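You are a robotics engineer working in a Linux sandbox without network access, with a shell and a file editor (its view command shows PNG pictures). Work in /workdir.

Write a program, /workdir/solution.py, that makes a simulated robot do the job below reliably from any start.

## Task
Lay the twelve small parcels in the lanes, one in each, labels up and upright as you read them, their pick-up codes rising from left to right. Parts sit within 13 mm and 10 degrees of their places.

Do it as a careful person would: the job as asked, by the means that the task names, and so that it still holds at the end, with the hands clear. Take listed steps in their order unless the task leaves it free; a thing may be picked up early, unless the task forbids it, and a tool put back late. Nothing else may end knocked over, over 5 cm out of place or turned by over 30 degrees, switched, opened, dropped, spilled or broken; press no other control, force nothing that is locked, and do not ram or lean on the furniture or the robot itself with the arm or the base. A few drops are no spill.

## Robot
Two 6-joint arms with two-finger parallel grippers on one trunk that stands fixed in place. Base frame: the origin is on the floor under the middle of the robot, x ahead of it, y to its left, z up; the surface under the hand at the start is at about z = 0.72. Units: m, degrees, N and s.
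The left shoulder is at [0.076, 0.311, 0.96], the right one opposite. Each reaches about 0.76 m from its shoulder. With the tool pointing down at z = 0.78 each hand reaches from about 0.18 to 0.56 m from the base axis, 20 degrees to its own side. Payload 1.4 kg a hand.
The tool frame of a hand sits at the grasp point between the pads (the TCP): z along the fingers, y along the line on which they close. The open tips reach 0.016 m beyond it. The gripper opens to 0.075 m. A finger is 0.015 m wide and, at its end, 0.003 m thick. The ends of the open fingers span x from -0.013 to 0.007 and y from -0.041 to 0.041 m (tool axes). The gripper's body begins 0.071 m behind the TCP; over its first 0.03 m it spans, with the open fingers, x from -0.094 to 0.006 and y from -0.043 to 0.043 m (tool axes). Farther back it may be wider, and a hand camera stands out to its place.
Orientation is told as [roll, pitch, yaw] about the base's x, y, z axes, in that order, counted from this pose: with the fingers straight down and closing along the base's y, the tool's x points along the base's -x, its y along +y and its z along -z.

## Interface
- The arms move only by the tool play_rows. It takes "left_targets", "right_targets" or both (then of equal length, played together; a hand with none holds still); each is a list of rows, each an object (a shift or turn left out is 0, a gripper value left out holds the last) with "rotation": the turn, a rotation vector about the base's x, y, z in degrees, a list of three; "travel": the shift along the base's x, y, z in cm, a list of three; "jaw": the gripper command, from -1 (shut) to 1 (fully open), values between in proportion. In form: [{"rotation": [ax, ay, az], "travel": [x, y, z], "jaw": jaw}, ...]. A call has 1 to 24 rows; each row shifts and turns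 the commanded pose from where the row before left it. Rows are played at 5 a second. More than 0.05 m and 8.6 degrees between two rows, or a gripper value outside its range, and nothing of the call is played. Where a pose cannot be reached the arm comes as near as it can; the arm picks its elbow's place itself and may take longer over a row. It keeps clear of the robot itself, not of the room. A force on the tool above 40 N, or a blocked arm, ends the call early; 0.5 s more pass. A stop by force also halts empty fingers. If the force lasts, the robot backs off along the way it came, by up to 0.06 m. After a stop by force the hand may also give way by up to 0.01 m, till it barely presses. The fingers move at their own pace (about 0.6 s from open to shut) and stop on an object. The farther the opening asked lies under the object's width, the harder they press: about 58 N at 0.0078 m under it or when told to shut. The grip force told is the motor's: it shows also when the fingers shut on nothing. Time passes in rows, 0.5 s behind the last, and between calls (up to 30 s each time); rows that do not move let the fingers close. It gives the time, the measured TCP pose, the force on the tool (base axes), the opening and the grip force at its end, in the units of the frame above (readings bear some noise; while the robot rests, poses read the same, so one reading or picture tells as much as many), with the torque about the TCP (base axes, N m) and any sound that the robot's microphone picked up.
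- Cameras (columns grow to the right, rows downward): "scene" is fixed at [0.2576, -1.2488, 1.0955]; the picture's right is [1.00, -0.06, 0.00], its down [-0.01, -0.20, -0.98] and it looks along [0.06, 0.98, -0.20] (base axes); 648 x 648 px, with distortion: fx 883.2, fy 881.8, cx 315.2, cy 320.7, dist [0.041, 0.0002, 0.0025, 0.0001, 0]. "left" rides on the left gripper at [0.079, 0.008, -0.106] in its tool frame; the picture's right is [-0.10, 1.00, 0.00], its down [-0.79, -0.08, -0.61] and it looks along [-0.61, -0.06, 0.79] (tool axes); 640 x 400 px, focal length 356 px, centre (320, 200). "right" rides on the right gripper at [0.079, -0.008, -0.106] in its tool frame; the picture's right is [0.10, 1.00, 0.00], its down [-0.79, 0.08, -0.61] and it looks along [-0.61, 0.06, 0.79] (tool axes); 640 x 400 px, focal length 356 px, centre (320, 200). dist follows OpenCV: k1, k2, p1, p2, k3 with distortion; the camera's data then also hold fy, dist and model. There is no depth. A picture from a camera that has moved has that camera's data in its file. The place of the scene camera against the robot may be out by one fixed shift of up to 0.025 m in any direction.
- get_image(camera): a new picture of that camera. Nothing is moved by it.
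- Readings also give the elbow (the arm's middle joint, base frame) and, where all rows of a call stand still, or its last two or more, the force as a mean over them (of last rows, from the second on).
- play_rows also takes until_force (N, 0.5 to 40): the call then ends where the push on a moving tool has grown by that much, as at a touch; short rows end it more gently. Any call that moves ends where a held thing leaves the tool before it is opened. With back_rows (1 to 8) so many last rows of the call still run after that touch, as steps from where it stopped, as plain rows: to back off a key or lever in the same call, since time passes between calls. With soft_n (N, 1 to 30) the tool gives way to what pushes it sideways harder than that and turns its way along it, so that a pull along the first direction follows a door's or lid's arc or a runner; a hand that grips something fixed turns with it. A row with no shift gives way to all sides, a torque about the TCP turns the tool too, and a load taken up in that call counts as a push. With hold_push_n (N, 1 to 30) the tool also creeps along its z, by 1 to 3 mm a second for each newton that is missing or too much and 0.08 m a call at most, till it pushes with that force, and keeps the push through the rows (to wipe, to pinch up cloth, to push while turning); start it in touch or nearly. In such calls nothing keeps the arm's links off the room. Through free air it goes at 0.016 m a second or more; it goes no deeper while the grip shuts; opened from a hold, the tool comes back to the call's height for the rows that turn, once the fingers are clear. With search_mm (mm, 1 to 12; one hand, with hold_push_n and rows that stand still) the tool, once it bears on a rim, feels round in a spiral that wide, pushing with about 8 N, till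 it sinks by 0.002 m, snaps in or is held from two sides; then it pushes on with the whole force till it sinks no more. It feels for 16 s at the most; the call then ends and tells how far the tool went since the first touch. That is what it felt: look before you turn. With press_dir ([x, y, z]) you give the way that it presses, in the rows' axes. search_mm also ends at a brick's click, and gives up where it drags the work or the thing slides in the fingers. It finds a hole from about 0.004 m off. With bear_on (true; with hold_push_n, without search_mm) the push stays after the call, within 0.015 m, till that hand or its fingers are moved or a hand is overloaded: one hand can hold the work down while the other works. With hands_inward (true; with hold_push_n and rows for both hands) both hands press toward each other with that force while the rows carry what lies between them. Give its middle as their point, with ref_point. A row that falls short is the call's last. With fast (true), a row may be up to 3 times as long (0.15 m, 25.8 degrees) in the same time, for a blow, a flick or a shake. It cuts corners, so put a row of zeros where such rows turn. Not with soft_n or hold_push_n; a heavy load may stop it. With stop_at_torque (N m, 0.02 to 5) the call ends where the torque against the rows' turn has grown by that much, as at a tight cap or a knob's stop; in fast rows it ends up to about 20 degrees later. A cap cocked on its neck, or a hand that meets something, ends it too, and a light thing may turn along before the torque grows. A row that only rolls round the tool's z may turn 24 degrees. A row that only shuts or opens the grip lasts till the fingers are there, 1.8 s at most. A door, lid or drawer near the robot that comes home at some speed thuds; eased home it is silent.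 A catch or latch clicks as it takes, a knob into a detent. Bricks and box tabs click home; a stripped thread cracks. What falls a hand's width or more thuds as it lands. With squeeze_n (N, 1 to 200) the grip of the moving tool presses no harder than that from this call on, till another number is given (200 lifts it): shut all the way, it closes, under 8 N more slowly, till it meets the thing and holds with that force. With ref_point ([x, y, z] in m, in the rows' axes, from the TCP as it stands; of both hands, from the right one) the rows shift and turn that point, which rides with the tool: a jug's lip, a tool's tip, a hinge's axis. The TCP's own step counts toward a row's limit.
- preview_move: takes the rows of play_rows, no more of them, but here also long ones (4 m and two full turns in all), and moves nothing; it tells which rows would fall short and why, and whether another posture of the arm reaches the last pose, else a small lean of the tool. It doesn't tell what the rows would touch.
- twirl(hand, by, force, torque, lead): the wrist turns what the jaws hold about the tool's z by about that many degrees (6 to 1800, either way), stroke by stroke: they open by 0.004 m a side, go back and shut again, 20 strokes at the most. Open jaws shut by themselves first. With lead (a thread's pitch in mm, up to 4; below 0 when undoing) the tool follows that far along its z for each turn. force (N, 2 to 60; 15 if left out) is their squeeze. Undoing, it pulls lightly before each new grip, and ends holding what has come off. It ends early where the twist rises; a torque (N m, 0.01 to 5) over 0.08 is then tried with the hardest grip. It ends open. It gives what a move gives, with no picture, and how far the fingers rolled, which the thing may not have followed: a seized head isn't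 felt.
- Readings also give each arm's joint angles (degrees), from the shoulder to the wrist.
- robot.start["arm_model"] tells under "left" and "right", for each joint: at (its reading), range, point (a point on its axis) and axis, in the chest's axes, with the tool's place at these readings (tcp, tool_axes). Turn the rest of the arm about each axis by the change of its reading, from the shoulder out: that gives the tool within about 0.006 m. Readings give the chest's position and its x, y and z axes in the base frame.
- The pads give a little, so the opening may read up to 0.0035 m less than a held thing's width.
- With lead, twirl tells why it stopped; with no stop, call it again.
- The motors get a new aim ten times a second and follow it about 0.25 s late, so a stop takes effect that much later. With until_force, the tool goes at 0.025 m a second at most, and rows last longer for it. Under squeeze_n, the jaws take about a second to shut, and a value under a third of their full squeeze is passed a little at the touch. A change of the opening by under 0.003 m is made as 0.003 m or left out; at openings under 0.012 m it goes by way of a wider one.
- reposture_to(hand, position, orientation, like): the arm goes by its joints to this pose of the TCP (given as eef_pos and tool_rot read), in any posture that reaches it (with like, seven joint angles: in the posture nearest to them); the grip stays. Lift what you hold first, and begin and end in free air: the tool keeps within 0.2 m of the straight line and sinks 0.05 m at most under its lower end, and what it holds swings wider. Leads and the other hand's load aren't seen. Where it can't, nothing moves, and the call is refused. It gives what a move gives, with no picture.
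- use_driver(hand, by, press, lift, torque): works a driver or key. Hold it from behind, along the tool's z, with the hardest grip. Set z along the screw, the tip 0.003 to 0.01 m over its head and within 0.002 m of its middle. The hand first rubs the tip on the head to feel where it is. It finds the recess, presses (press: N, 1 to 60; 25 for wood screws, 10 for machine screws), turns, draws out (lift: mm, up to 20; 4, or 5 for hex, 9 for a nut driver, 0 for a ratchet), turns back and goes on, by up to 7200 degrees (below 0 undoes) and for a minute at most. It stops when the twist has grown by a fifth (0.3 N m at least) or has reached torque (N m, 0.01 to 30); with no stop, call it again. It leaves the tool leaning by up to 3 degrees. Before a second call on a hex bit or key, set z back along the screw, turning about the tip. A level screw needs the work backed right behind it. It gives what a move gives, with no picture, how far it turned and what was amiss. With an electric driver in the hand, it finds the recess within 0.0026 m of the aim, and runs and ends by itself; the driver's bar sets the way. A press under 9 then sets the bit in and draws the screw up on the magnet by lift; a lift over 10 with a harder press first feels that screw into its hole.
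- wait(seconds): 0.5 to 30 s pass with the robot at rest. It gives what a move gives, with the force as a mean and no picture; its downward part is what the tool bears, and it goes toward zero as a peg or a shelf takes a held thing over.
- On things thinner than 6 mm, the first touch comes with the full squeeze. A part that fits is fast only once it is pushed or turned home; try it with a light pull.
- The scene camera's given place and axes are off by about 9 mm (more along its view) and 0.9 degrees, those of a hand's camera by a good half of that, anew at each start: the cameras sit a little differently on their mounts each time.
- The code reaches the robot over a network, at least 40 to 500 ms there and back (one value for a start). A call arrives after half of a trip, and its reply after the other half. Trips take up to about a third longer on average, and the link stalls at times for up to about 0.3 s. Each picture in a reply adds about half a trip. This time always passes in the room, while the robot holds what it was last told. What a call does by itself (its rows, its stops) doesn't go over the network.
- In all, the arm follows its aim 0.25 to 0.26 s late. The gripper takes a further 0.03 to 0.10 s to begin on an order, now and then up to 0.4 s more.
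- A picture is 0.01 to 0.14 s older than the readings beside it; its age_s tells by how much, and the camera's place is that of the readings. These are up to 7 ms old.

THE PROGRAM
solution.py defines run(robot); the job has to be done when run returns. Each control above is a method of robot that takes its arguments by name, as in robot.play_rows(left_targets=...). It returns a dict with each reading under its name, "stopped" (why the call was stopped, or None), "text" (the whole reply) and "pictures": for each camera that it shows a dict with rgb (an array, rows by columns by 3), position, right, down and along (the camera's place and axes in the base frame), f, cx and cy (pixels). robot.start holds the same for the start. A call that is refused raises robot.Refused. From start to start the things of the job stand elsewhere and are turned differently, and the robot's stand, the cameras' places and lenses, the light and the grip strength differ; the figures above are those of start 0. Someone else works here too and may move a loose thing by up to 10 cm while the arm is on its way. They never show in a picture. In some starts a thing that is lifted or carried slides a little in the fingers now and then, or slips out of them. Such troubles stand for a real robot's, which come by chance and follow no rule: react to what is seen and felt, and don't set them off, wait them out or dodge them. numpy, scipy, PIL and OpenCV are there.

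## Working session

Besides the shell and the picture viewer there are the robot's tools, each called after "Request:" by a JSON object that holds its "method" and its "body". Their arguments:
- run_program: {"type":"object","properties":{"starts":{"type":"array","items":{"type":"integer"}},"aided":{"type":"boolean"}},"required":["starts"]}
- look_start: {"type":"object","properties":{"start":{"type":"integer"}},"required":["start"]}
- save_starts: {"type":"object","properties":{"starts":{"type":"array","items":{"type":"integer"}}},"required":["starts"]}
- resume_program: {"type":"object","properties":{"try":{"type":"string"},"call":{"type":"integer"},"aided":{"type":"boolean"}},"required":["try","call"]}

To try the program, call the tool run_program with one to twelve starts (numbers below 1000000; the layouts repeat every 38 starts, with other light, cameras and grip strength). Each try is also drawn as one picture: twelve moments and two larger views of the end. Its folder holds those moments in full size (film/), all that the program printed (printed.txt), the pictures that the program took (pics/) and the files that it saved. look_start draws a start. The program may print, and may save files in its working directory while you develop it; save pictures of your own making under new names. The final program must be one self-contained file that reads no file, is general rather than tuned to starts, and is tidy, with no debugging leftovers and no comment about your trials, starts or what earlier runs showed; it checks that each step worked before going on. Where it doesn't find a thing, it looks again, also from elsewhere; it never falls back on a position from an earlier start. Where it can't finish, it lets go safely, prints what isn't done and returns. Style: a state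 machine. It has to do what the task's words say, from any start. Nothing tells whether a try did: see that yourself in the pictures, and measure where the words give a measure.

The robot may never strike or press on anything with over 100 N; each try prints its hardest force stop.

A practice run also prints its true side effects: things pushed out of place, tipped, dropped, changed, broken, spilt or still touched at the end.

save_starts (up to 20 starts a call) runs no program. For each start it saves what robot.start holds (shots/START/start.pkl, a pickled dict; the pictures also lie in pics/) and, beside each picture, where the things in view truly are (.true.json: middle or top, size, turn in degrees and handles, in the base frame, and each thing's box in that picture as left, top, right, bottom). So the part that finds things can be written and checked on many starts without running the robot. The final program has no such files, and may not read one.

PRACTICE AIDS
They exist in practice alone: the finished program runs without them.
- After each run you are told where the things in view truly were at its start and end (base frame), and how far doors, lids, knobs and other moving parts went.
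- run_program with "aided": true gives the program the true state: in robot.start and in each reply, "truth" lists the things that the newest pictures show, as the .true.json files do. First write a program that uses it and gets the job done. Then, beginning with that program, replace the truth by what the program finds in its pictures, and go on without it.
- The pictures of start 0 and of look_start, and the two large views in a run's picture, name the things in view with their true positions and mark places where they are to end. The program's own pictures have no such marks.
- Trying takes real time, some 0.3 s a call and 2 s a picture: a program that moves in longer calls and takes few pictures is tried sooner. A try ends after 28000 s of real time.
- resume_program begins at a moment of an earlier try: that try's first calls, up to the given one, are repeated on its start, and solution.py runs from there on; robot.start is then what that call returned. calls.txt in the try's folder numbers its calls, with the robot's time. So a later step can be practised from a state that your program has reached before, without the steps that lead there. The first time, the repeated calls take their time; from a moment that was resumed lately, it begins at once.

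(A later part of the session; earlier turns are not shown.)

View /workdir/tmp/a.png

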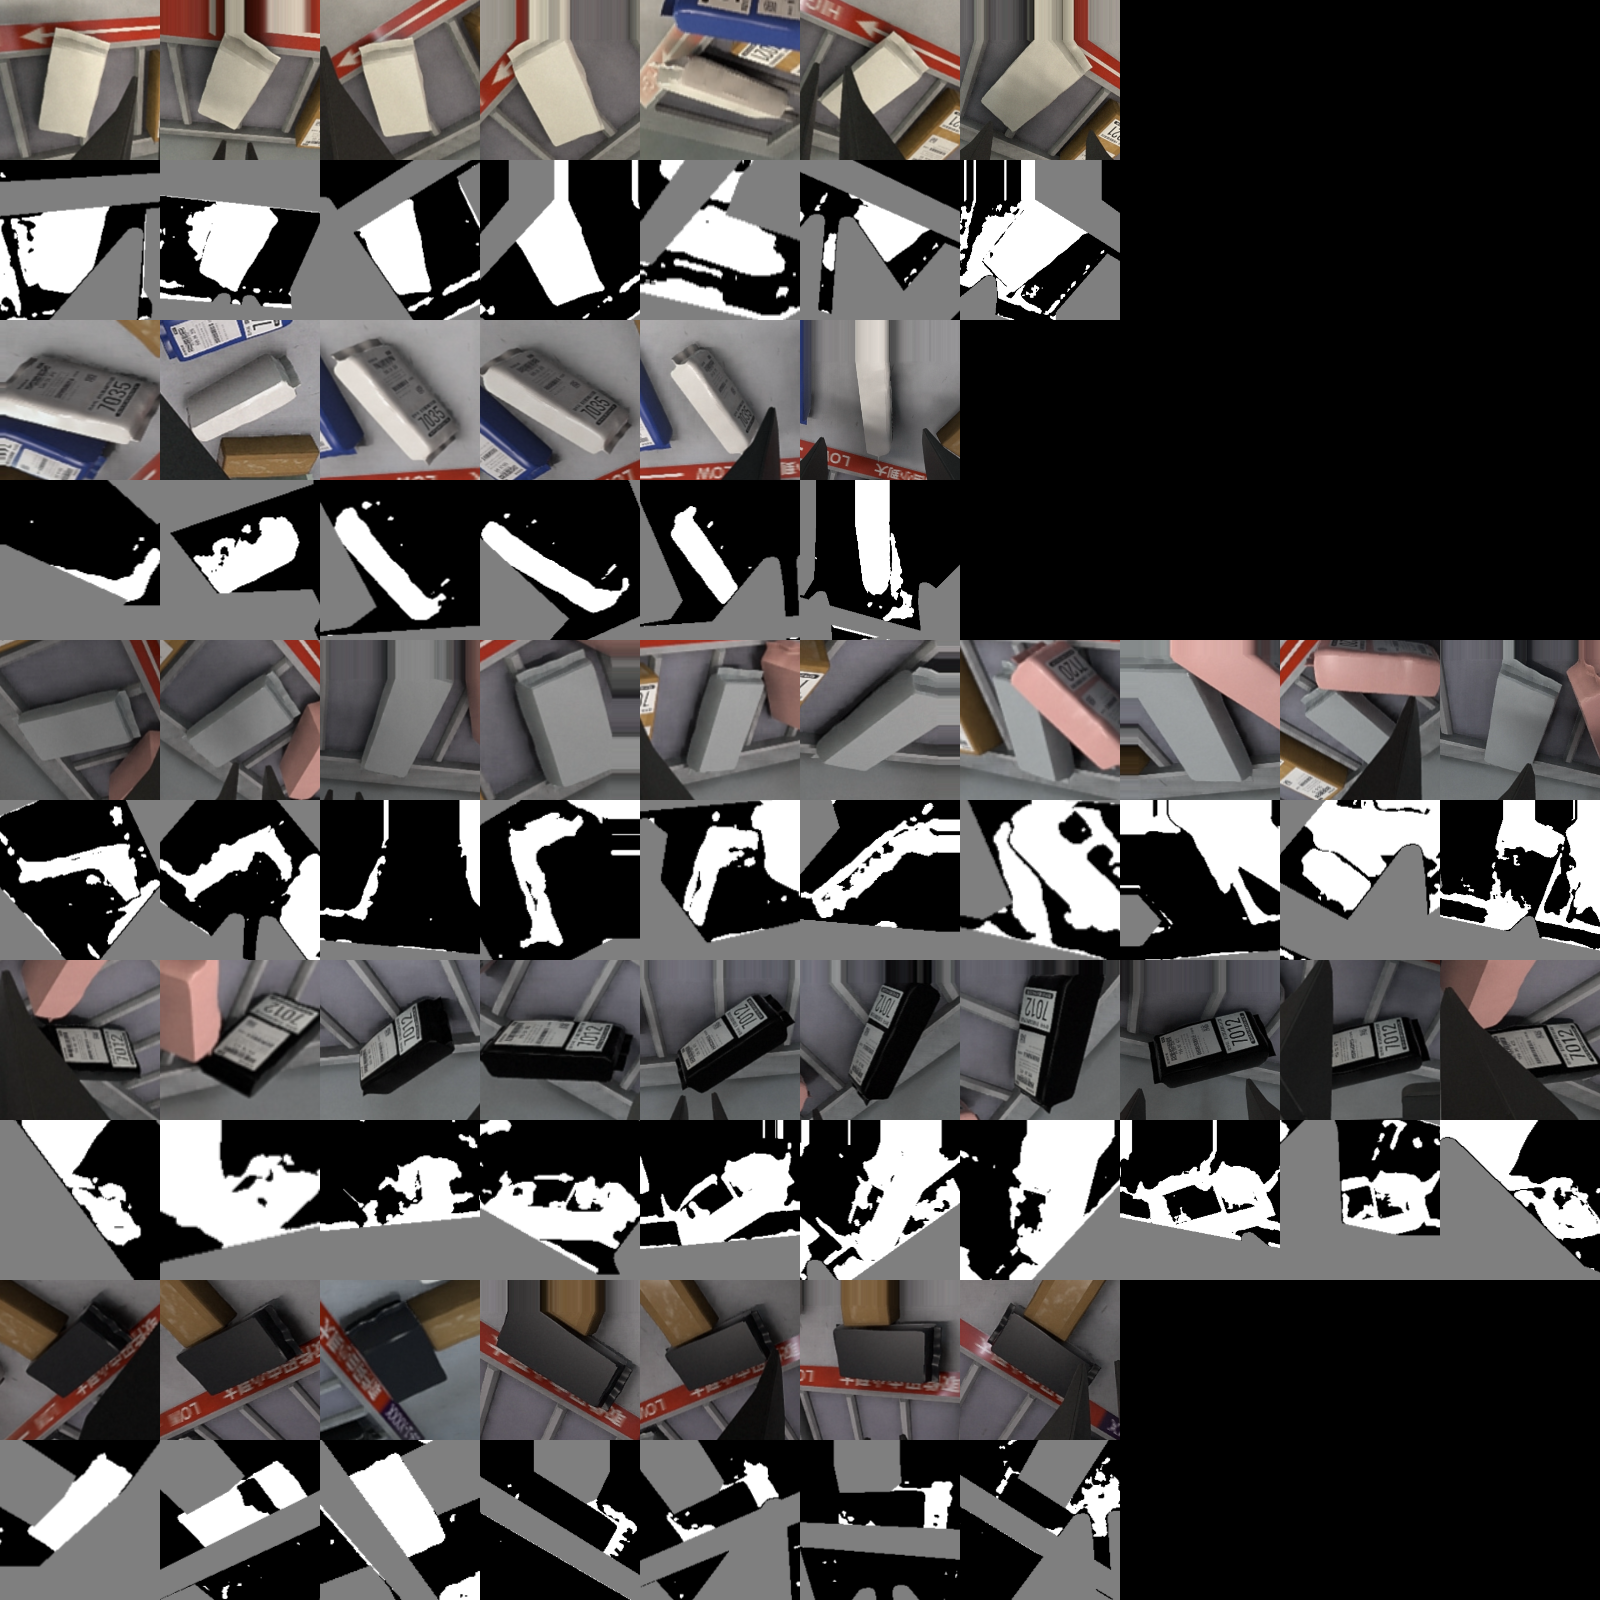

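```bash
cd /workdir && wc -l src/*.py && cat src/60_job.py
```

```text
    17 src/00_head.py
   150 src/10_geometry.py
   333 src/20_calibration.py
   260 src/30_labels.py
   276 src/35_parcels.py
   125 src/40_space.py
   149 src/45_arms.py
   255 src/50_planner.py
   537 src/60_job.py
  2102 total
# ----------------------------------------------------------------------------
# The job, as a state machine
# ----------------------------------------------------------------------------

# Survey stations of the left hand, mirrored for the right one: the point looked at (x, y),
# the hand's yaw, pitch and roll, and the camera's distance.
STATIONS = [(-0.14, 0.45, -40, 12, 0, 0.28), (-0.09, 0.38, -20, 0, 0, 0.28),
            (0.06, 0.38, 0, 12, 0, 0.28), (-0.10, 0.38, 55, 0, 0, 0.30),
            (-0.18, 0.32, 40, 12, 0, 0.28), (-0.25, 0.32, 0, 12, 0, 0.31),
            (-0.15, 0.32, -20, 18, 0, 0.31), (-0.02, 0.30, 0, -25, 0, 0.28),
            (-0.10, 0.22, 0, 5, -22, 0.32), (-0.21, 0.23, 40, 18, 0, 0.31),
            (-0.23, 0.19, 0, 12, 0, 0.31), (0.04, 0.13, 0, 0, 0, 0.28),
            (0.00, 0.08, -40, 18, 0, 0.31), (-0.10, 0.08, -65, -5, 0, 0.29)]
LOW_LABELS, HIGH_LABELS = 0.041, 0.072   # on the floor, and on another parcel
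NEAR, FAR = 0.21, 0.28   # a camera's distance from a label, and from a whole parcel
PEERING_GAP = 0.013    # fingers this close hide little of a picture
PAD_GIVE = 0.001
BOX_FITS = 0.45        # the share of a box's sides, and of its ends, that has to be seen
HOVER = 0.070          # of the grasp point over a seat, with the fingertips above any parcel
FOR_GRASP = (0.0035, 0.0013, 0.0025)   # how near the hand has to be, along its axes
FOR_RELEASE = (0.0020, 0.0015, 0.0025)


class State(enum.Enum):
    ORIENT = enum.auto()
    SURVEY = enum.auto()
    CHOOSE = enum.auto()
    LIFT_OUT = enum.auto()
    INSPECT = enum.auto()
    PICK_UP = enum.auto()
    HAND_OVER = enum.auto()
    ROUTE = enum.auto()
    SET_DOWN = enum.auto()
    CHECK = enum.auto()
    RECOVER = enum.auto()
    FINISH = enum.auto()


MOST_VISITS = {State.ORIENT: 3, State.SURVEY: 30, State.CHOOSE: 120, State.RECOVER: 24}


class Job:
    def __init__(self, robot):
        self.arms = Arms(robot)
        self.first_views = [View(hand, robot.start["pictures"][hand], self.arms.gap(hand))
                            for hand in SIDE]
        self.calibrated = False
        self.parcels = []
        self.known = {}           # the parcel of each code that has been read, the latest seen last
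        self.blocked = []         # what was felt in the way since the last survey
        self.failures = []        # grasps and releases (hand, pose) that went wrong
        self.overshoot = {}       # for a code, how far from its aim the parcel tends to come to lie
        self.surveyed = False     # nothing has been touched since the last survey
        self.unsettled = False    # the parcel in hand was taken from a heap
        self.parcel = self.grip = self.seat = None   # the move in hand
        self.aim = None           # the grasp or release that it has come to
        self.hold = None          # the held parcel's pose in the hand
        self.visits = collections.Counter()

    def run(self):
        state = State.ORIENT
        while state is not State.FINISH and self.visits[state] < MOST_VISITS.get(state, math.inf):
            self.visits[state] += 1
            note(self, state.name)
            try:
                state = getattr(self, state.name.lower())()
            except (Stopped, self.arms.robot.Refused) as reason:
                print(f"{state.name} ended early: {reason}")
                note(self, 'STOP', reason)
                state = State.RECOVER
        self.finish()

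    # -- what is known --

    def space(self):
        lost = [parcel for parcel in self.known.values() if parcel not in self.parcels]
        obstacles = self.parcels + lost[:LANES - len(self.parcels)] + self.blocked
        space = Space(self.arms.calibration, obstacles, self.failures)
        return space if self.hold is None else space.without(self.parcel)

    def remember(self, parcels):
        """Notes the parcels' codes; of more than twelve, those longest unseen were misread."""
        seen = {parcel.code: parcel for parcel in parcels if parcel.code is not None}
        unseen = [(code, parcel) for code, parcel in self.known.items() if code not in seen]
        self.known = dict((unseen + list(seen.items()))[-LANES:])

    def lane_of(self, parcel):
        """Its rank among the codes read so far; a middle lane while its own is unread."""
        return LANES // 2 if parcel.code is None else sum(code < parcel.code for code in self.known)

    def in_place(self, parcel):
        if parcel.code is None or not parcel.face_up or not parcel.flat:
            return False
        distance, angle = apart(shift(0, lane_y(self.lane_of(parcel)), LANE_FLOOR), parcel.seat)
        return distance < 0.009 and angle < 6

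    def in_heap(self, parcel):
        """Whether taking it may uncover a parcel or let one topple."""
        return any(close_together(parcel, other) for other in self.parcels
                   if not other.flat or self.space().troubles(other) >= TROUBLED)

    def holds(self, hand, parcel):
        shut = self.arms.reading[hand + "_gripper_force"] > SQUEEZE / 4
        return shut and -0.012 < self.arms.gap(hand) - parcel.size[1] < 0.004

    # -- moving about --

    def way(self, hand, pose):
        """The legs by which a hand goes up, if it is low, across, and down to a pose that is low."""
        here, load = self.arms.pose(hand), ()
        if self.hold is not None and hand == self.grip.hand:
            load = np.c_[apply(self.hold, CORNERS * self.parcel.size), np.zeros(len(CORNERS))]
        over = raised(pose) if is_low(pose) else pose
        across = self.space().way(hand, raised(here), over, self.arms.gap(hand), load)
        legs = [line(here, raised(here)), across] if is_low(here) else [across[1:]]
        return legs + [line(over, pose)] if is_low(pose) else legs

    def go(self, hand, pose, gap=None):
        self.arms.move(hand, *self.way(hand, pose), gap=gap)

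    def go_both(self, poses, gap):
        rows = {hand: self.arms.rows(hand, self.way(hand, pose), BRISK)
                for hand, pose in poses.items()}
        for own in rows.values():
            own[0]["jaw"] = jaw_for(gap)
        self.arms.play(rows)

    def rest_pose(self, hand):
        return self.arms.calibration.base @ shift(0.29, 0.44 * SIDE[hand], 0.95)

    def park(self, hand):
        if apart(self.arms.pose(hand), self.rest_pose(hand))[0] > 0.03:
            self.go(hand, self.rest_pose(hand))

    def withdraw(self, hand):
        """Opens a hand that is close by the other one and draws it back."""
        self.arms.set_gap(hand, 1.4 * self.arms.gap(hand))
        here = self.arms.pose(hand)
        self.arms.move(hand, line(here, here @ shift(z=STAND_OFF)), stride=2 * SLOW)

    def free(self, hand):
        """Takes an empty hand slowly away from whatever it is near or has caught."""
        arms, here = self.arms, self.arms.pose(hand)
        if apart(here, arms.pose(other_hand(hand)))[0] < 0.1:
            return self.withdraw(hand)
        if arms.reading[hand + "_gripper_force"] > 2 and arms.gap(hand) > PEERING_GAP:
            arms.set_gap(hand, arms.gap(hand) + 2 * LEAST_PLAY)
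        if is_low(here):
            arms.move(hand, line(here, raised(here)), stride=SLOW)

    # -- looking --

    def sweep(self, aside):
        """Takes both cameras through the survey stations; returns their pictures."""
        views, resting = [], {hand: self.rest_pose(hand) for hand in SIDE}
        self.go_both(resting, PEERING_GAP)
        for stations in zip(STATIONS, reversed(STATIONS)):
            poses = {}
            for (hand, side), (x, y, yaw, pitch, roll, distance) in zip(SIDE.items(), stations):
                target = x + aside / 2, side * y + aside, 0.035
                pose = self.space().viewpoint(hand, target, side * yaw, pitch, side * roll, distance)
                if pose is not None:
                    poses[hand] = pose
            if poses:
                self.go_both(poses, PEERING_GAP)
                views += [self.arms.look(hand) for hand in poses]
        self.go_both(resting, PEERING_GAP)
        return views

    def calibrate(self, views):
        self.calibrated = self.arms.calibration.fit(views + self.first_views)
        note(self, 'calibration', self.calibrated, self.arms.calibration.values)
        for view in views:
            view.hide_gripper(self.arms.calibration.mount(view.hand), 6)
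        return self.calibrated

    def look_at(self, hand, point, yaw, distance):
        """Takes a picture of a point; returns it, or None if the hand cannot."""
        pose = self.space().viewpoint(hand, point, yaw, distance=distance)
        if pose is None:
            return None
        self.go(hand, pose, WIDEST)
        return self.arms.look(hand)

    def look_closer(self, point):
        """Two more pictures of a point, by the hand on its side."""
        hand = "left" if point[1] > self.arms.calibration.base[1, 3] else "right"
        views = [self.look_at(hand, point, yaw, distance) for yaw, distance in ((-25, FAR), (25, NEAR))]
        self.park(hand)
        return [view for view in views if view is not None]

    def follow(self, view):
        """Brings the chosen parcel's pose up to date; tells whether the view shows it."""
        parcel = self.parcel
        if not parcel.face_up:
            others = self.space().without(parcel).parcels
            mask = brown(view) if parcel.carton else wrapping(view, others)
            pose, _, shares = fit_box({view: mask}, parcel.pose, parcel.size, 0.0001)
            note(self, 'box', shares * 100, relative(parcel.pose, pose) * MM)
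            if shares.min() > BOX_FITS:
                parcel.pose = pose
            return shares.min() > BOX_FITS
        label = follow_label(view, parcel.code, parcel.pose @ parcel.label)
        note(self, 'label', label is not None and relative(parcel.pose @ parcel.label, label) * MM)
        if label is not None:
            parcel.locate(label, trust=0.5)
        return label is not None

    def sight(self):
        """Looks for the chosen parcel from where the hand is and, failing that, from elsewhere."""
        hand = self.grip.hand
        if self.follow(self.arms.look(hand)):
            return True
        view = self.look_at(hand, self.parcel.mark, heading(self.arms.pose(hand)),
                            NEAR if self.parcel.face_up else FAR)
        return view is not None and self.follow(view)

    def review_hold(self):
        """Looks at the label between the fingers, as the parcel may have slid."""
        hand, parcel = self.grip.hand, self.parcel
        view, mount = self.arms.look(hand), self.arms.calibration.mount(hand)
        view.hide_gripper(mount, 0, fingers=())
        here = view.pose @ inverse(mount)
        expected = here @ self.hold @ parcel.label
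        label = held_label(view, parcel.code, expected)
        note(self, 'held', label is not None and relative(expected, label) * MM, self.arms.gap(hand))
        if label is not None and (apart(expected, label) > np.array([0.003, 3.5])).any():
            self.hold = squared(inverse(here) @ label @ inverse(parcel.label))

    def read_offered(self, taker):
        """The held parcel as the other hand sees it: the face toward that hand counts as its top."""
        giving, offered = self.arms.pose(self.grip.hand), self.parcel.turned()
        offered.pose = max((giving @ self.hold @ turn("x", angle) for angle in range(0, 360, 90)),
                           key=lambda pose: pose[:3, 2] @ self.arms.pose(taker)[:3, 2])
        top = offered.pose @ shift(z=offered.size[2] / 2)
        labels = spot_labels(self.arms.look(taker), top, (0.2, 0.12))
        note(self, 'read', [(round(l, 2), c, relative(top, p) * MM) for l, c, p in labels])
        if labels:
            _, code, label = likest(labels)
            like = self.known.get(code, offered)
            offered = replace(like, pose=label @ inverse(like.label), size=like.size.copy(), code=code)
            self.hold[[0, 2], 3] = apply(inverse(giving), offered.pose[:3, 3])[[0, 2]]
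        return offered

    # -- grasps and releases --

    def stance(self):
        """Aims at the chosen parcel; returns the pose above the grasp and the opening for it."""
        hand, parcel, grip = self.grip.hand, self.parcel, self.grip.over_seat(self.parcel)
        self.aim, gap = (hand, parcel.seat @ grip), self.grip.opening(parcel)
        spare = self.space().without(parcel).room(hand, self.aim[1][None], gap)[1][0] - 0.002
        gap += 2 * np.clip(spare, 0, 0.005 if parcel.code else 0.012)
        return parcel.seat @ shift(z=HOVER - grip[2, 3]) @ grip, gap

    def release_pose(self):
        """The hand's pose that lays the held parcel level on its seat, or as nearly as the arm can."""
        lying = shift(*-self.overshoot.get(self.parcel.code, np.zeros(2))) @ self.lying()
        tilted = np.array([lying @ turn("y", tilt) for tilt in sorted(range(-30, 31, 3), key=abs)])
        bottoms = apply(tilted, CORNERS * self.parcel.size)[..., 2].min(axis=1)
        tilted[:, 2, 3] += self.seat[2, 3] + 0.001 - bottoms
        poses = tilted @ inverse(self.hold)
        furniture = Space(self.arms.calibration, [])
        turning, clearance = furniture.room(self.grip.hand, poses, self.parcel.size[1])
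        return poses[np.argmax((turning > 1) & (clearance > -0.004))]

    def lying(self):
        """The held parcel's pose once it is on its seat."""
        roll = 0 if self.hold[2, 2] > 0 else 180
        return self.seat @ shift(z=self.parcel.size[2] / 2) @ turn("x", roll)

    def let_go(self):
        """Opens the fingers just enough; where something keeps them from it, a little higher."""
        arms, hand, width = self.arms, self.grip.hand, self.parcel.size[1]
        for _ in range(3):
            arms.set_gap(hand, width + 2 * LEAST_PLAY)
            if arms.gap(hand) > width + LEAST_PLAY:
                return True
            note(self, 'jam', arms.gap(hand), width)
            arms.set_gap(hand, 0.0)
            arms.move(hand, [shift(z=0.004) @ arms.pose(hand)], stride=SLOW)
        return False

    # -- states --

    def orient(self):
        """Finds the rack roughly."""
        self.arms.calibration = Calibration()
        for x, pitch in ((0.27, 0), (0.33, 0), (0.27, 15), (0.36, -12)):
            self.arms.play({hand: self.arms.rows(hand, [line(
                self.arms.pose(hand), shift(x, 0.28 * side, 0.28) @ turn("y", pitch))], BRISK)
                for hand, side in SIDE.items()})
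            views = [self.arms.look(hand) for hand in SIDE]
            rack = locate_rack(views)
            if rack is not None:
                self.first_views += views
                self.arms.calibration = Calibration(*rack)
                return State.SURVEY
        return State.FINISH

    def survey(self):
        """Finds all parcels; while some are missing it looks again, from other places."""
        self.parcel, self.aim, self.blocked, views, labels = None, None, [], [], []
        for attempt in range(3):
            fresh = self.sweep(0.02 * ((self.visits[State.SURVEY] + attempt) % 3 - 1))
            if not self.calibrated and not self.calibrate(fresh):
                return State.ORIENT
            views += fresh
            labels += labels_at(fresh, LOW_LABELS)
            self.parcels = find_parcels(views, labels, self.known)
            lost = self.known.keys() - {parcel.code for parcel in self.parcels}
            if len(self.parcels) < LANES or lost:
                labels += labels_at(fresh, HIGH_LABELS)
                self.parcels = find_parcels(views, labels, self.known)
            doubtful = [parcel.mark for parcel in self.parcels if parcel.sightings < 2]
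            if len(self.parcels) < LANES:
                doubtful.append(unexplained(views, self.parcels))
            for point in doubtful:
                closer = self.look_closer(point)
                views += closer
                labels += labels_at(closer, LOW_LABELS) + labels_at(closer, HIGH_LABELS)
                labels += labels_about(fresh + closer, point)
            if doubtful:
                self.parcels = find_parcels(views, labels, self.known)
            note(self, 'parcels', self.parcels)
            heaped = any(parcel.code and not parcel.flat for parcel in self.parcels)
            if len(self.parcels) == LANES or heaped:
                break
        self.remember(self.parcels)
        self.surveyed = True
        return State.CHOOSE

    def choose(self):
        """Picks the next move: first for parcels that give trouble, lie on others or are unread."""
        self.aim, space = None, self.space()
        hopeful = [parcel for parcel in self.parcels if space.troubles(parcel) < HOPELESS]
        waiting = [parcel for parcel in hopeful if not self.in_place(parcel)]
        for group in ([parcel for parcel in waiting if space.troubles(parcel) >= TROUBLED],
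                      [parcel for parcel in waiting if parcel.code and not parcel.flat],
                      [parcel for parcel in waiting if parcel.code is None], waiting):
            for self.parcel in group:
                if out_of_reach(space, self.parcel) and clasp(space, self.parcel):
                    return State.LIFT_OUT
            move = group and next_move(space, hopeful, group, self.lane_of)
            if move:
                self.parcel, self.grip, self.seat = move
                note(self, 'move', self.parcel.code, self.parcel.pose[:3, 3], round(heading(self.parcel.pose)), self.grip, self.seat is not None and (self.seat[:3, 3].round(3), round(heading(self.seat))))
                return State.INSPECT
        return State.FINISH if self.surveyed else State.SURVEY

    def lift_out(self):
        """Clasps a parcel that lies too near the wall for a grip, and brings it forward."""
        arms, parcel = self.arms, self.parcel
        poses, seat = clasp(self.space(), parcel)
        self.aim, self.surveyed = ("right", poses["right"]), False
        self.go_both({hand: shift(z=CLASP_LIFT) @ pose for hand, pose in poses.items()}, 0.0)
        for hand, pose in poses.items():
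            arms.settle(hand, shift(z=CLASP_LIFT) @ pose, FOR_GRASP)
            if arms.feel_way(hand, pose, FOR_GRASP) > 0.008:
                return State.RECOVER
        path = [parcel.seat, shift(z=CLASP_LIFT) @ parcel.seat, shift(z=CLASP_LIFT) @ seat, seat]
        arms.carry_between(parcel.pose[:3, 3], np.array(path)[:, :3, 3])
        note(self, 'parted', [between(poses[hand], arms.pose(hand)) * MM for hand in SIDE], arms.reading['text'])
        return State.SURVEY

    def inspect(self):
        """Looks at the parcel from right above it, as it may have been moved.

        One that cannot be made out from there is taken if a second survey has found it again.
        """
        hand, parcel, before = self.grip.hand, self.parcel, self.parcel.pose
        misplaced = not self.in_place(parcel)
        confirmed = self.surveyed and self.space().troubles(parcel)
        self.park(other_hand(hand))
        above, gap = self.stance()
        self.go(hand, self.space().vantage(hand, above, parcel.mark, gap), gap)
        if not self.sight() and not confirmed:
            self.failures.append(self.aim)
            return State.SURVEY
        changed = (abs(relative(before, parcel.pose)) > [0.01, 0.006, 0.006, 6, 8, 4]).any()
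        return State.CHOOSE if changed or (misplaced and self.in_place(parcel)) else State.PICK_UP

    def pick_up(self):
        arms, hand, parcel = self.arms, self.grip.hand, self.parcel
        above, gap = self.stance()
        self.surveyed, self.unsettled, grasp = False, self.in_heap(parcel), self.aim[1]
        if is_low(arms.pose(hand)) or apart(arms.pose(hand), above)[0] < 0.02:
            arms.move(hand, [above], stride=2 * SLOW)
        else:
            self.go(hand, above, gap)
        arms.settle(hand, above, FOR_GRASP)
        if arms.feel_way(hand, grasp, FOR_GRASP) > 0.008:
            return State.RECOVER
        arms.set_gap(hand, 0.0)
        note(self, 'shut', relative(grasp, arms.pose(hand)) * MM, arms.gap(hand), arms.reading[hand + '_gripper_force'])
        if parcel.code is None and arms.gap(hand) > HEIGHTS[0]:
            parcel.gauge(arms.gap(hand) + PAD_GIVE)
        if not self.holds(hand, parcel):
            return State.RECOVER
        parcel.gauge(arms.gap(hand) + PAD_GIVE)
        self.aim, self.hold = None, squared(inverse(arms.pose(hand)) @ parcel.pose)
        arms.move(hand, line(grasp, raised(shift(z=0.03) @ grasp)), stride=2 * SLOW)
        if not self.holds(hand, parcel):
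            return State.RECOVER
        return State.HAND_OVER if self.seat is None else State.SET_DOWN

    def hand_over(self):
        """Turns a parcel toward label up: the other hand takes it by another face."""
        arms, parcel, giver = self.arms, self.parcel, self.grip.hand
        plan = turnover(self.space(), parcel, [self.grip])
        if plan is None:
            return State.ROUTE
        _, taking, poses = plan
        taker = taking.hand
        self.go(giver, poses[0])
        self.go(taker, poses[1] @ shift(z=STAND_OFF), WIDEST)
        if not self.holds(giver, parcel):
            return State.RECOVER
        offered = self.read_offered(taker)
        taking = replace(taking, facing=0 if offered.pose[:3, 0] @ poses[1][:3, 0] > 0 else 180)
        back = offered.pose @ shift(z=-offered.size[2] / 2)
        given_at = relative(back @ turn("z", taking.facing), arms.pose(giver))[0]
        offset = min(taking.offset, given_at - (0.058 if parcel.on_side else 0.047))
        if offset < 0.016 - offered.size[0] / 2:
            self.park(taker)
            return State.ROUTE
        grasp = back @ replace(taking, offset=offset).over_seat(offered)
        note(self, 'grasp', between(poses[1], grasp) * MM, offset)
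        near = grasp @ shift(z=0.045)
        arms.move(taker, line(arms.pose(taker), near), stride=SLOW)
        arms.settle(taker, near, FOR_GRASP)
        if arms.feel_way(taker, grasp, FOR_GRASP) > 0.008:
            return State.RECOVER
        arms.set_gap(taker, 0.0)
        note(self, 'taken', between(grasp, arms.pose(taker)) * MM, arms.gap(taker), arms.gap(giver))
        if not self.holds(taker, offered):
            return State.RECOVER
        offered.size[1] = arms.gap(taker) + PAD_GIVE
        self.parcels[self.parcels.index(parcel)] = self.parcel = offered
        self.grip, self.hold = taking, squared(inverse(arms.pose(taker)) @ offered.pose)
        self.remember([offered])
        self.withdraw(giver)
        self.park(giver)
        return State.ROUTE

    def route(self):
        """Finds a seat for the parcel in hand."""
        parcel, index = self.parcel, GRIPS.index(self.grip.ordinary())
        costs, seats = routes(self.space(), parcel, self.lane_of(parcel), parcel.code is not None)
        self.seat = seats[index]
        note(self, 'onward', costs[index], self.seat[:3, 3], heading(self.seat))
        return State.SET_DOWN if costs[index] < np.inf else State.FINISH

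    def set_down(self):
        arms, hand, parcel = self.arms, self.grip.hand, self.parcel
        self.aim = hand, self.release_pose()
        self.go(hand, raised(self.aim[1]))
        if not self.holds(hand, parcel):
            return State.RECOVER
        if parcel.code is not None:
            self.review_hold()
        release = self.release_pose()
        above = shift(z=0.018) @ release
        arms.move(hand, line(arms.pose(hand), raised(release)), line(raised(release), above),
                  stride=1.5 * SLOW)
        arms.settle(hand, above, FOR_RELEASE)
        short = arms.feel_way(hand, release, FOR_GRASP)
        note(self, 'down', between(release, arms.pose(hand)) * MM, arms.reading[hand + '_contact_force'])
        if short > HELD_BACK or not self.holds(hand, parcel) or not self.let_go():
            self.blocked.append(Parcel(self.lying(), parcel.size, parcel.carton))
            return State.RECOVER
        parcel.pose, self.hold, self.aim = self.lying(), None, None
        return State.CHECK

    def check(self):
        """Lifts the open hand off the parcel and sees where it has come to lie."""
        hand, parcel, here = self.grip.hand, self.parcel, self.arms.pose(self.grip.hand)
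        meant_to_stay, above = self.in_place(parcel), raised(here, self.seat[2, 3] + HOVER)
        vantage = self.space().vantage(hand, above, parcel.mark, self.arms.gap(hand))
        self.arms.move(hand, line(here, above), line(above, vantage), stride=1.5 * SLOW)
        if self.blocked or (parcel.face_up and parcel.code is None) or not self.sight():
            return State.SURVEY
        if meant_to_stay and not self.in_place(parcel):
            miss = np.clip((parcel.pose - self.seat)[:2, 3], -0.004, 0.004)
            overshoot = self.overshoot.get(parcel.code, 0) + miss
            self.overshoot[parcel.code] = np.clip(overshoot, -0.006, 0.006)
            self.failures.append((hand, here))
            note(self, 'missed', miss * 1e3)
        return State.SURVEY if self.unsettled else State.CHOOSE

    def recover(self):
        """Frees the empty hands; a parcel that is still held is laid down elsewhere."""
        if self.aim is not None:
            self.failures.append(self.aim)
        if self.hold is not None and not self.holds(self.grip.hand, self.parcel):
            self.hold = None
        self.aim, self.surveyed = None, False
        hands = sorted(SIDE, reverse=self.visits[State.RECOVER] % 2 == 0)   # one may bar the other
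        for hand in hands:
            if self.hold is None or hand != self.grip.hand:
                self.free(hand)
                self.park(hand)
        if self.hold is not None:
            return State.ROUTE
        return State.SURVEY if self.calibrated else State.ORIENT

    def finish(self):
        """Lays down what is still held, clears the hands away and tells what is left undone."""
        if self.hold is not None:
            hand, here = self.grip.hand, self.arms.pose(self.grip.hand)
            with contextlib.suppress(Stopped, self.arms.robot.Refused):
                self.arms.feel_way(hand, shift(z=LEAST_GRASP - here[2, 3]) @ here, FOR_GRASP)
                self.let_go()
            self.parcel.pose, self.hold = self.arms.pose(hand) @ self.hold, None
        for hand in SIDE:
            with contextlib.suppress(Stopped, self.arms.robot.Refused):
                self.park(hand)
        undone = ["".join(map(str, parcel.code or "unread")) for parcel in self.parcels
                  if not self.in_place(parcel)]
        if undone:
            print("Not in place:", ", ".join(undone))
        if len(self.parcels) < LANES:
            print(f"{LANES - len(self.parcels)} of the parcels were not found.")
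        elif not undone:
            print("All parcels lie in their lanes.")


def squared(hold):
    """A parcel's pose in the hand once the fingers have centred it and turned it square."""
    across = np.array([0.0, np.sign(hold[1, 1]), 0.0])
    along = hold[:3, 0] * [1, 0, 1] / math.hypot(hold[0, 0], hold[2, 0])
    pose = shift(hold[0, 3], 0, hold[2, 3])
    pose[:3, :3] = np.c_[along, across, np.cross(along, across)]
    return pose


def run(robot):
    Job(robot).run()
```

```bash
cd /workdir && cat src/35_parcels.py && cat tmp/wrap2.py && cat dev/t_flip.py
```

```text
# ----------------------------------------------------------------------------
# Parcels
# ----------------------------------------------------------------------------

MAILER_SIZE = (0.124, 0.056)   # length and width of the largest
BOX_SIZE = (0.116, 0.052, 0.036)   # of a carton, and of a mailer without its flaps
HEIGHTS = (0.024, 0.046)       # of the flattest and the thickest parcel
NARROWEST = 0.0445             # what is narrower than this lies on its side
MAILER_LABEL = 0.0265          # from a mailer's middle to its code label
CARTON_LABEL = 0.0205          # from a carton's foot to its code label
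ROUNDING = 0.0014              # how far a carton's round edges lie inside its box's outline
CORNERS = np.array(list(itertools.product((-0.5, 0.5), repeat=3)))


def on_table(points, margin=0.0):
    x, y = points[..., 0], points[..., 1]
    return (x > TABLE_FRONT + margin) & (x < WALL - margin) & (abs(y) < TABLE_END - margin)


def floor_under(pose):
    """The height of what a level parcel at this pose rests on."""
    if abs(pose[0, 3]) > RACK_BACK or abs(pose[1, 3]) > RACK_END:
        return 0.0
    lanes = np.floor(apply(pose, CORNERS * [0.10, 0.04, 0])[:, 1] / LANE_PITCH)
    return DIVIDER_TOP if np.ptp(lanes) else LANE_FLOOR


@dataclass(eq=False)
class Parcel:
    pose: np.ndarray
    size: np.ndarray
    carton: bool
    code: tuple = None
    slant: float = 0.0   # of the label on a bulging mailer
    sightings: int = 0

    @property
    def face_up(self):
        return self.pose[2, 2] > 0

    @property
    def on_side(self):
        return self.code is None and self.size[1] < NARROWEST

    @property
    def flat(self):
        """Whether it lies level on the table or on a lane's floor."""
        return abs(self.pose[2, 2]) > 0.9999 and self.seat[2, 3] < LANE_FLOOR + 0.001

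    @property
    def label(self):
        """The label's pose on the parcel."""
        back = self.size[0] / 2 - CARTON_LABEL if self.carton else MAILER_LABEL
        return shift(-back, 0, self.size[2] / 2) @ turn("y", self.slant)

    @property
    def seat(self):
        return self.pose @ turn("x", 0 if self.face_up else 180) @ shift(z=-self.size[2] / 2)

    @property
    def mark(self):
        """The point to look at: the label, or the middle of the back."""
        return (self.pose @ self.label if self.face_up else self.seat @ shift(z=self.size[2]))[:3, 3]

    def covers(self, points, margin):
        local = abs(apply(inverse(self.pose), points))
        return (local[..., :2] < self.size[:2] / 2 + margin).all(axis=-1)

    def turned(self):
        """The parcel as it will be once turned over or, if it is on its side, by a quarter."""
        size = (self.size[0], MAILER_SIZE[1], self.size[1]) if self.on_side else self.size
        return Parcel(self.pose, np.array(size), self.carton)

    def gauge(self, width):
        """Takes the width that the fingers found; with it, it may prove to lie on another face."""
        seat, was_on_side = self.seat, self.on_side
        self.size[1] = width
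        if self.on_side != was_on_side:
            self.size[2] = BOX_SIZE[1 if self.on_side else 2]
            self.pose = seat @ shift(z=self.size[2] / 2) @ turn("x", 180)

    def locate(self, label, trust):
        """Takes its pose from its label's.

        If that fits with lying level on its floor, it does, and what is left over
        refines its height and its label's slant.
        """
        self.pose = label @ inverse(self.label)
        floor, level = floor_under(self.pose), levelled(label)
        roll, pitch = relative(level, label)[3:5]
        rise = label[2, 3] - floor - self.size[2]
        if abs(roll) < 4.5 and abs(pitch - self.slant) < 5.5 and abs(rise) < 0.007:
            self.size[2] += trust * rise
            self.slant += trust * (pitch - self.slant)
            level[2, 3] = floor + self.size[2]
            self.pose = level @ turn("y", self.slant) @ inverse(self.label)


def tints(view):
    """A view's red over green, green over blue and brightness, as logarithms."""
    red, green, blue = cv2.split(np.log(cv2.GaussianBlur(view.colour, (3, 3), 0) + 4))
    return np.array([red - green, green - blue, (red + green + blue) / 3])


def brown(view):
    """1 where a view shows brown card, 0 elsewhere, NaN on the gripper."""
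    warm, yellow = (tint - np.nanmedian(tint) for tint in tints(view)[:2])
    card = (yellow > 0.25) & (warm > 0.1) & (warm < 0.15 + yellow)
    return np.where(np.isnan(warm), np.nan, card).astype(np.float32)


def wrapping(view, known):
    """1 where a view shows something unknown, 0 on the bare table and rack, NaN elsewhere."""
    points = view.ground(0.008)
    beside_strip = (abs(points[..., 0] + 0.083) > 0.017) | (abs(points[..., 1]) > RACK_END + 0.006)
    judged = on_table(points, 0.010) & beside_strip & ~np.isnan(view.grey)
    for parcel in known:
        judged &= ~view.silhouette(apply(parcel.pose, CORNERS * (parcel.size + 0.004)))
    if judged.sum() < 5000:
        return np.full(judged.shape, np.nan, np.float32)
    warm, yellow, bright = (tint - np.nanpercentile(tint[judged], rank)
                            for tint, rank in zip(tints(view), (50, 50, 85)))
    odd = (abs(warm) > 0.045) | (abs(yellow + 0.05) > 0.11) | (abs(bright + 0.33) > 0.62)
    return np.where(judged, cv2.medianBlur(odd.astype(np.uint8), 5), np.nan).astype(np.float32)


def outline_edges(view, pose, size):
    """The edges of a box that form its outline in a view: middle in box units, axis, way out."""
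    eye = apply(inverse(pose), view.eye)
    for axis, first, second in ((0, 1, 2), (1, 2, 0), (2, 0, 1)):
        for signs in itertools.product((-1, 1), repeat=2):
            facing = [sign * eye[k] > size[k] / 2 for sign, k in zip(signs, (first, second))]
            if facing[0] != facing[1]:
                middle = np.zeros(3)
                middle[[first, second]] = np.array(signs) / 2
                outward = np.cross(np.eye(3)[axis], eye - middle * size)
                yield middle, axis, outward / np.linalg.norm(outward) * np.sign(outward @ middle)


def fit_box(masks, pose, size, size_spread):
    """Fits a lying box to its silhouettes {view: mask}.

    Returns its pose and size, and the shares of its sides and of its ends that fit.
    """
    guess, spread = np.r_[pose[:2, 3], 0.0, size], np.r_[0.02, 0.02, 20.0, [size_spread] * 3]
    floor, lie, values = pose[2, 3] - size[2] / 2, shift(*-pose[:3, 3]) @ pose, guess.copy()
    for reach in (0.014, 0.010, 0.007, 0.006, 0.005, 0.005):
        size = values[3:]
        pose = shift(*values[:2], floor + size[2] / 2) @ turn("z", values[2]) @ lie
        slopes, misses, fitting, tried = [np.zeros((0, 6))], [[]], np.zeros(2), np.zeros(2)
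        for view, mask in masks.items():
            for middle, axis, outward in outline_edges(view, pose, size):
                count = round(size[axis] / 0.006)
                units = middle + np.linspace(-0.4, 0.4, count)[:, None] * np.eye(3)[axis]
                points, way = apply(pose, units * size), pose[:3, :3] @ outward
                profiles, offsets = scan(view, mask, points, pose[:3, axis], way, reach + 0.002)
                drops = profiles[:, :-8] - profiles[:, 8:]
                seen = ~np.isnan(drops).any(axis=1)
                found = seen & (np.nan_to_num(drops).max(axis=1) > 0.6)
                weights = np.maximum(drops[found], 0) ** 4
                misses.append(weights @ offsets[4:-4] / weights.sum(axis=1) + ROUNDING)
                swing = np.radians(np.cross(points - pose[:3, 3], way)[:, 2])
                slopes.append(np.c_[np.tile(way[:2], (count, 1)), swing,
                                    units * outward + [0, 0, way[2] / 2]][found] * spread)
                fitting[min(axis, 1)] += np.exp(-(misses[-1] / 0.004) ** 2).sum()
                tried[min(axis, 1)] += seen.sum()
        slope, miss = np.concatenate(slopes), np.concatenate(misses)
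        step = np.zeros(6)
        for scatter in (reach, reach / 2, reach / 4):
            weight = 1 / (scatter * (1 + ((miss - slope @ step) / scatter) ** 2)) ** 2 / 4
            step = np.linalg.solve(np.eye(6) + slope.T @ (slope * weight[:, None]),
                                   slope.T @ (miss * weight) - (values - guess) / spread)
        values = values + step * spread
    return pose, size, fitting / np.maximum(tried, [20, 6])


VOTE_STEP = 0.004
VOTE_GRID = plane_grid(290, 120, VOTE_STEP) + [-0.088, 0, 0.022]


def vote_plan(masks, known):
    """A plan view of where the masks agree on something, bridged where none of them can tell."""
    votes = np.array([view.sample(mask, VOTE_GRID) for view, mask in masks.items()])
    total, count = np.nansum(votes, axis=0), (~np.isnan(votes)).sum(axis=0).astype(np.float32)
    for sums in (total, count):
        sums += 0.2 * cv2.GaussianBlur(sums, (3, 15), 0)
    plan = (total / np.maximum(count, 1e-3)) ** 2
    plan[~on_table(VOTE_GRID)] = 0
    for parcel in known:
        plan[parcel.covers(VOTE_GRID, 0.004)] = 0
    return plan


def spot_unlabelled(masks, known, carton):
    """The parcels in the masks {view: mask} that are none of the known ones, taken as face down."""
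    model = np.pad(np.ones([round(side / VOTE_STEP) for side in BOX_SIZE[:2]]), 3)
    matches, fits, found = turned_matches(vote_plan(masks, known), model, 0.4), [], []
    for row, column, angle in matches[matches[:, 2] < 180][:10]:
        seat = shift(*VOTE_GRID[row, column, :2]) @ turn("z", angle)
        for size, handicap in ((np.array(BOX_SIZE), 0.0), (np.array(BOX_SIZE)[[0, 2, 1]], 0.05)):
            guess = shift(z=floor_under(seat) + size[2] / 2) @ seat @ turn("x", 180)
            pose, size, shares = fit_box(masks, guess, size, 0.006)
            note(None, 'unlabelled', carton, [(pose[:3, 3] * 1e3, size * 1e3, np.r_[shares * 100, heading(pose)])])
            fits.append((shares.mean() - handicap, Parcel(pose, size, carton)))
    for share, parcel in sorted(fits, key=lambda fit: -fit[0]):
        alone = not any(other.covers(parcel.pose[:3, 3], 0.012) for other in known + found)
        if share > 0.4 and parcel.size[0] > 0.095 and alone and on_table(parcel.mark, 0.012):
            found.append(parcel)
    return found[:LANES - len(known)]


def unexplained(views, parcels):
    """The point about which the most is seen that is none of these parcels."""
    plan = cv2.blur(vote_plan({view: wrapping(view, parcels) for view in views}, parcels), (15, 15))
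    return VOTE_GRID[np.unravel_index(plan.argmax(), plan.shape)]


def labelled_parcel(masks, code, label):
    """A new parcel for a label; masks holds the brown of the views that show it."""
    beside_tape = apply(label, plane_grid(2, 1, 0.037) + plane_grid(1, 5, 0.001) + [0.0215, 0, 0])
    carton = np.nanmean([view.sample(mask, beside_tape) for view, mask in masks.items()]) > 0.3
    height = np.clip(label[2, 3] - floor_under(label @ shift(x=MAILER_LABEL)), *HEIGHTS)
    slant = 0.0 if carton else np.clip(relative(levelled(label), label)[4], -4, 4)
    return Parcel(label, np.r_[BOX_SIZE[:2] if carton else MAILER_SIZE, height], carton, code, slant)


def labels_at(views, height):
    """The labels at about this height over the table: (likeness, code, pose, view) each."""
    return [(*label, view) for view in views
            for label in spot_labels(view, shift(-0.088, 0, height), (0.44, 1.14))]


def labels_about(views, point):
    """The same for the tilted labels near a point, as of a parcel that leans on another."""
    planes = [shift(*point[:2], 0.052) @ turn("z", way) @ turn("y", 28) for way in range(0, 360, 45)]
    return [(*label, view) for view in views for plane in planes
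            for label in spot_labels(view, plane, (0.16, 0.16))]


def same_spot(view, seen, point):
    """Whether what a view has seen lies at a point; it is less sure of its depth."""
    sight = (seen - view.eye) / np.linalg.norm(seen - view.eye)
    return np.linalg.norm(np.cross(point - seen, sight)) < 0.022 and abs((point - seen) @ sight) < 0.045


def agreed_labels(views, labels):
    """Merges the sightings of each label: {code: (pose, views that show it, views that read it)}."""
    agreed = {}
    while labels:
        _, _, pose, first = likest(labels)
        near = [same_spot(view, other[:3, 3], pose[:3, 3]) for _, _, other, view in labels]
        votes = collections.defaultdict(dict)
        for likeness, code, _, view in itertools.compress(labels, near):
            votes[code][view] = max(likeness - RECOGNISED, votes[code].get(view, 0))
        labels = list(itertools.compress(labels, np.logical_not(near)))
        code = max(votes, key=lambda code: sum(votes[code].values()))
        if code not in agreed:
            agreed[code] = *fuse_label(views, first, code, pose), votes[code]
    return agreed


def find_parcels(views, labels, known):
    """The parcels that the views show; those of known codes {code: parcel} are brought up to date."""
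    masks, found = {view: brown(view) for view in views}, {}
    for code, (pose, showing, reading) in agreed_labels(views, labels).items():
        own_masks = {view: masks[view] for view in showing}
        found[code] = known.get(code) or labelled_parcel(own_masks, code, pose)
        found[code].locate(pose, trust=0.2)
        found[code].sightings = min(len(showing), len(reading))
    parcels = list(found.values())[:LANES]
    if len(parcels) < LANES:
        parcels += spot_unlabelled(masks, parcels, carton=True)
    if len(parcels) < LANES:
        masks = {view: wrapping(view, parcels) for view in views}
        parcels += spot_unlabelled(masks, parcels, carton=False)
    return parcels
def evened(tint, points, bare):
    """A tint without its grain and without the slow drift that it shows on the bare pixels."""
    tint = tint - np.nanmedian(tint[bare])
    tint = cv2.medianBlur(np.clip(128 + 500 * np.nan_to_num(tint), 0, 255).astype(np.uint8), 9) / 500 - 0.256
    x, y = np.moveaxis(points[..., :2] - points[bare].mean(axis=0)[:2], -1, 0) / 0.2
    terms = np.stack([1 + 0 * x, x, y, x * x, y * y], axis=-1)
    known, seen, drift = terms[bare][::20], tint[bare][::20], np.zeros(5)
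    for _ in range(4):
        weighted = known.T / (1 + ((seen - known @ drift) / 0.008) ** 2) ** 2
        drift = np.linalg.solve(weighted @ known + 30 * np.eye(5), weighted @ seen)
    return tint - terms @ drift


def wrapping(view, known):
    points = view.ground(0.008)
    beside_strip = (abs(points[..., 0] + 0.083) > 0.017) | (abs(points[..., 1]) > RACK_END + 0.006)
    judged = on_table(points, 0.010) & beside_strip & ~np.isnan(view.grey)
    for parcel in known:
        judged &= ~view.silhouette(apply(parcel.pose, CORNERS * (parcel.size + 0.004)))
    bare = judged & ((abs(points[..., 0] + 0.01) > 0.09) | (abs(points[..., 1]) > RACK_END + 0.006))
    if bare.sum() < 3000:
        return np.full(judged.shape, np.nan, np.float32)
    warm, yellow, bright = tints(view)
    yellow = evened(yellow, points, bare)
    warm = evened(warm + 0.22 * np.minimum(yellow, 0), points, judged)
    dark = cv2.medianBlur((bright < np.nanpercentile(bright[judged], 85) - 0.95).astype(np.uint8), 5)
    odd = (abs(warm - 0.016) > 0.029) | (abs(yellow + 0.07) > 0.092) | dark
    return np.where(judged, odd, np.nan).astype(np.float32)
exec(open('/workdir/dev/lib.py').read())
import warnings,os;warnings.simplefilter('ignore')
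if os.environ.get('X'): exec(open('/workdir/tmp/'+os.environ['X']).read())
ims=[];step=.0015
def topx(p): return np.c_[(.58-p[:,1])/step,(.142-p[:,0])/step].astype(np.int32)
for run in sys.argv[1:]:
    C,V,W,P=flip_scene(run);K=[Parcel(*p) for p in pickle.load(open(f'/workdir/tmp/known_{run}.pkl','rb'))]
    t=time.time();masks={v:wrapping(v,K) for v in V};t1=time.time()-t;plan=vote_plan(masks,K);F=spot_unlabelled(masks,K,False)
    print(run,round(t1,1),round(time.time()-t,1),len(F),'of',12-len(K))
    for p in F: print('    ',p.pose[:3,3]*1e3,round(heading(p.pose)),p.size*1e3)
    m=np.ascontiguousarray(np.clip(np.nan_to_num(mosaic(V,.036))*1.2,0,255).astype(np.uint8));cv2.putText(m,run[-2:],(5,20),0,.7,(255,255,0),2)
    for p in F+K: cv2.polylines(m,[topx(apply(p.pose,np.array([[1,1,0],[1,-1,0],[-1,-1,0],[-1,1,0]])*p.size/2))],True,(0,255,0) if p in F else (0,120,255),1)
    ims+=[m,cv2.resize(plan*255,m.shape[1::-1])]
sheet(ims,2,name=os.environ.get('O','a'),scale=1 if len(ims)<9 else .85)
```

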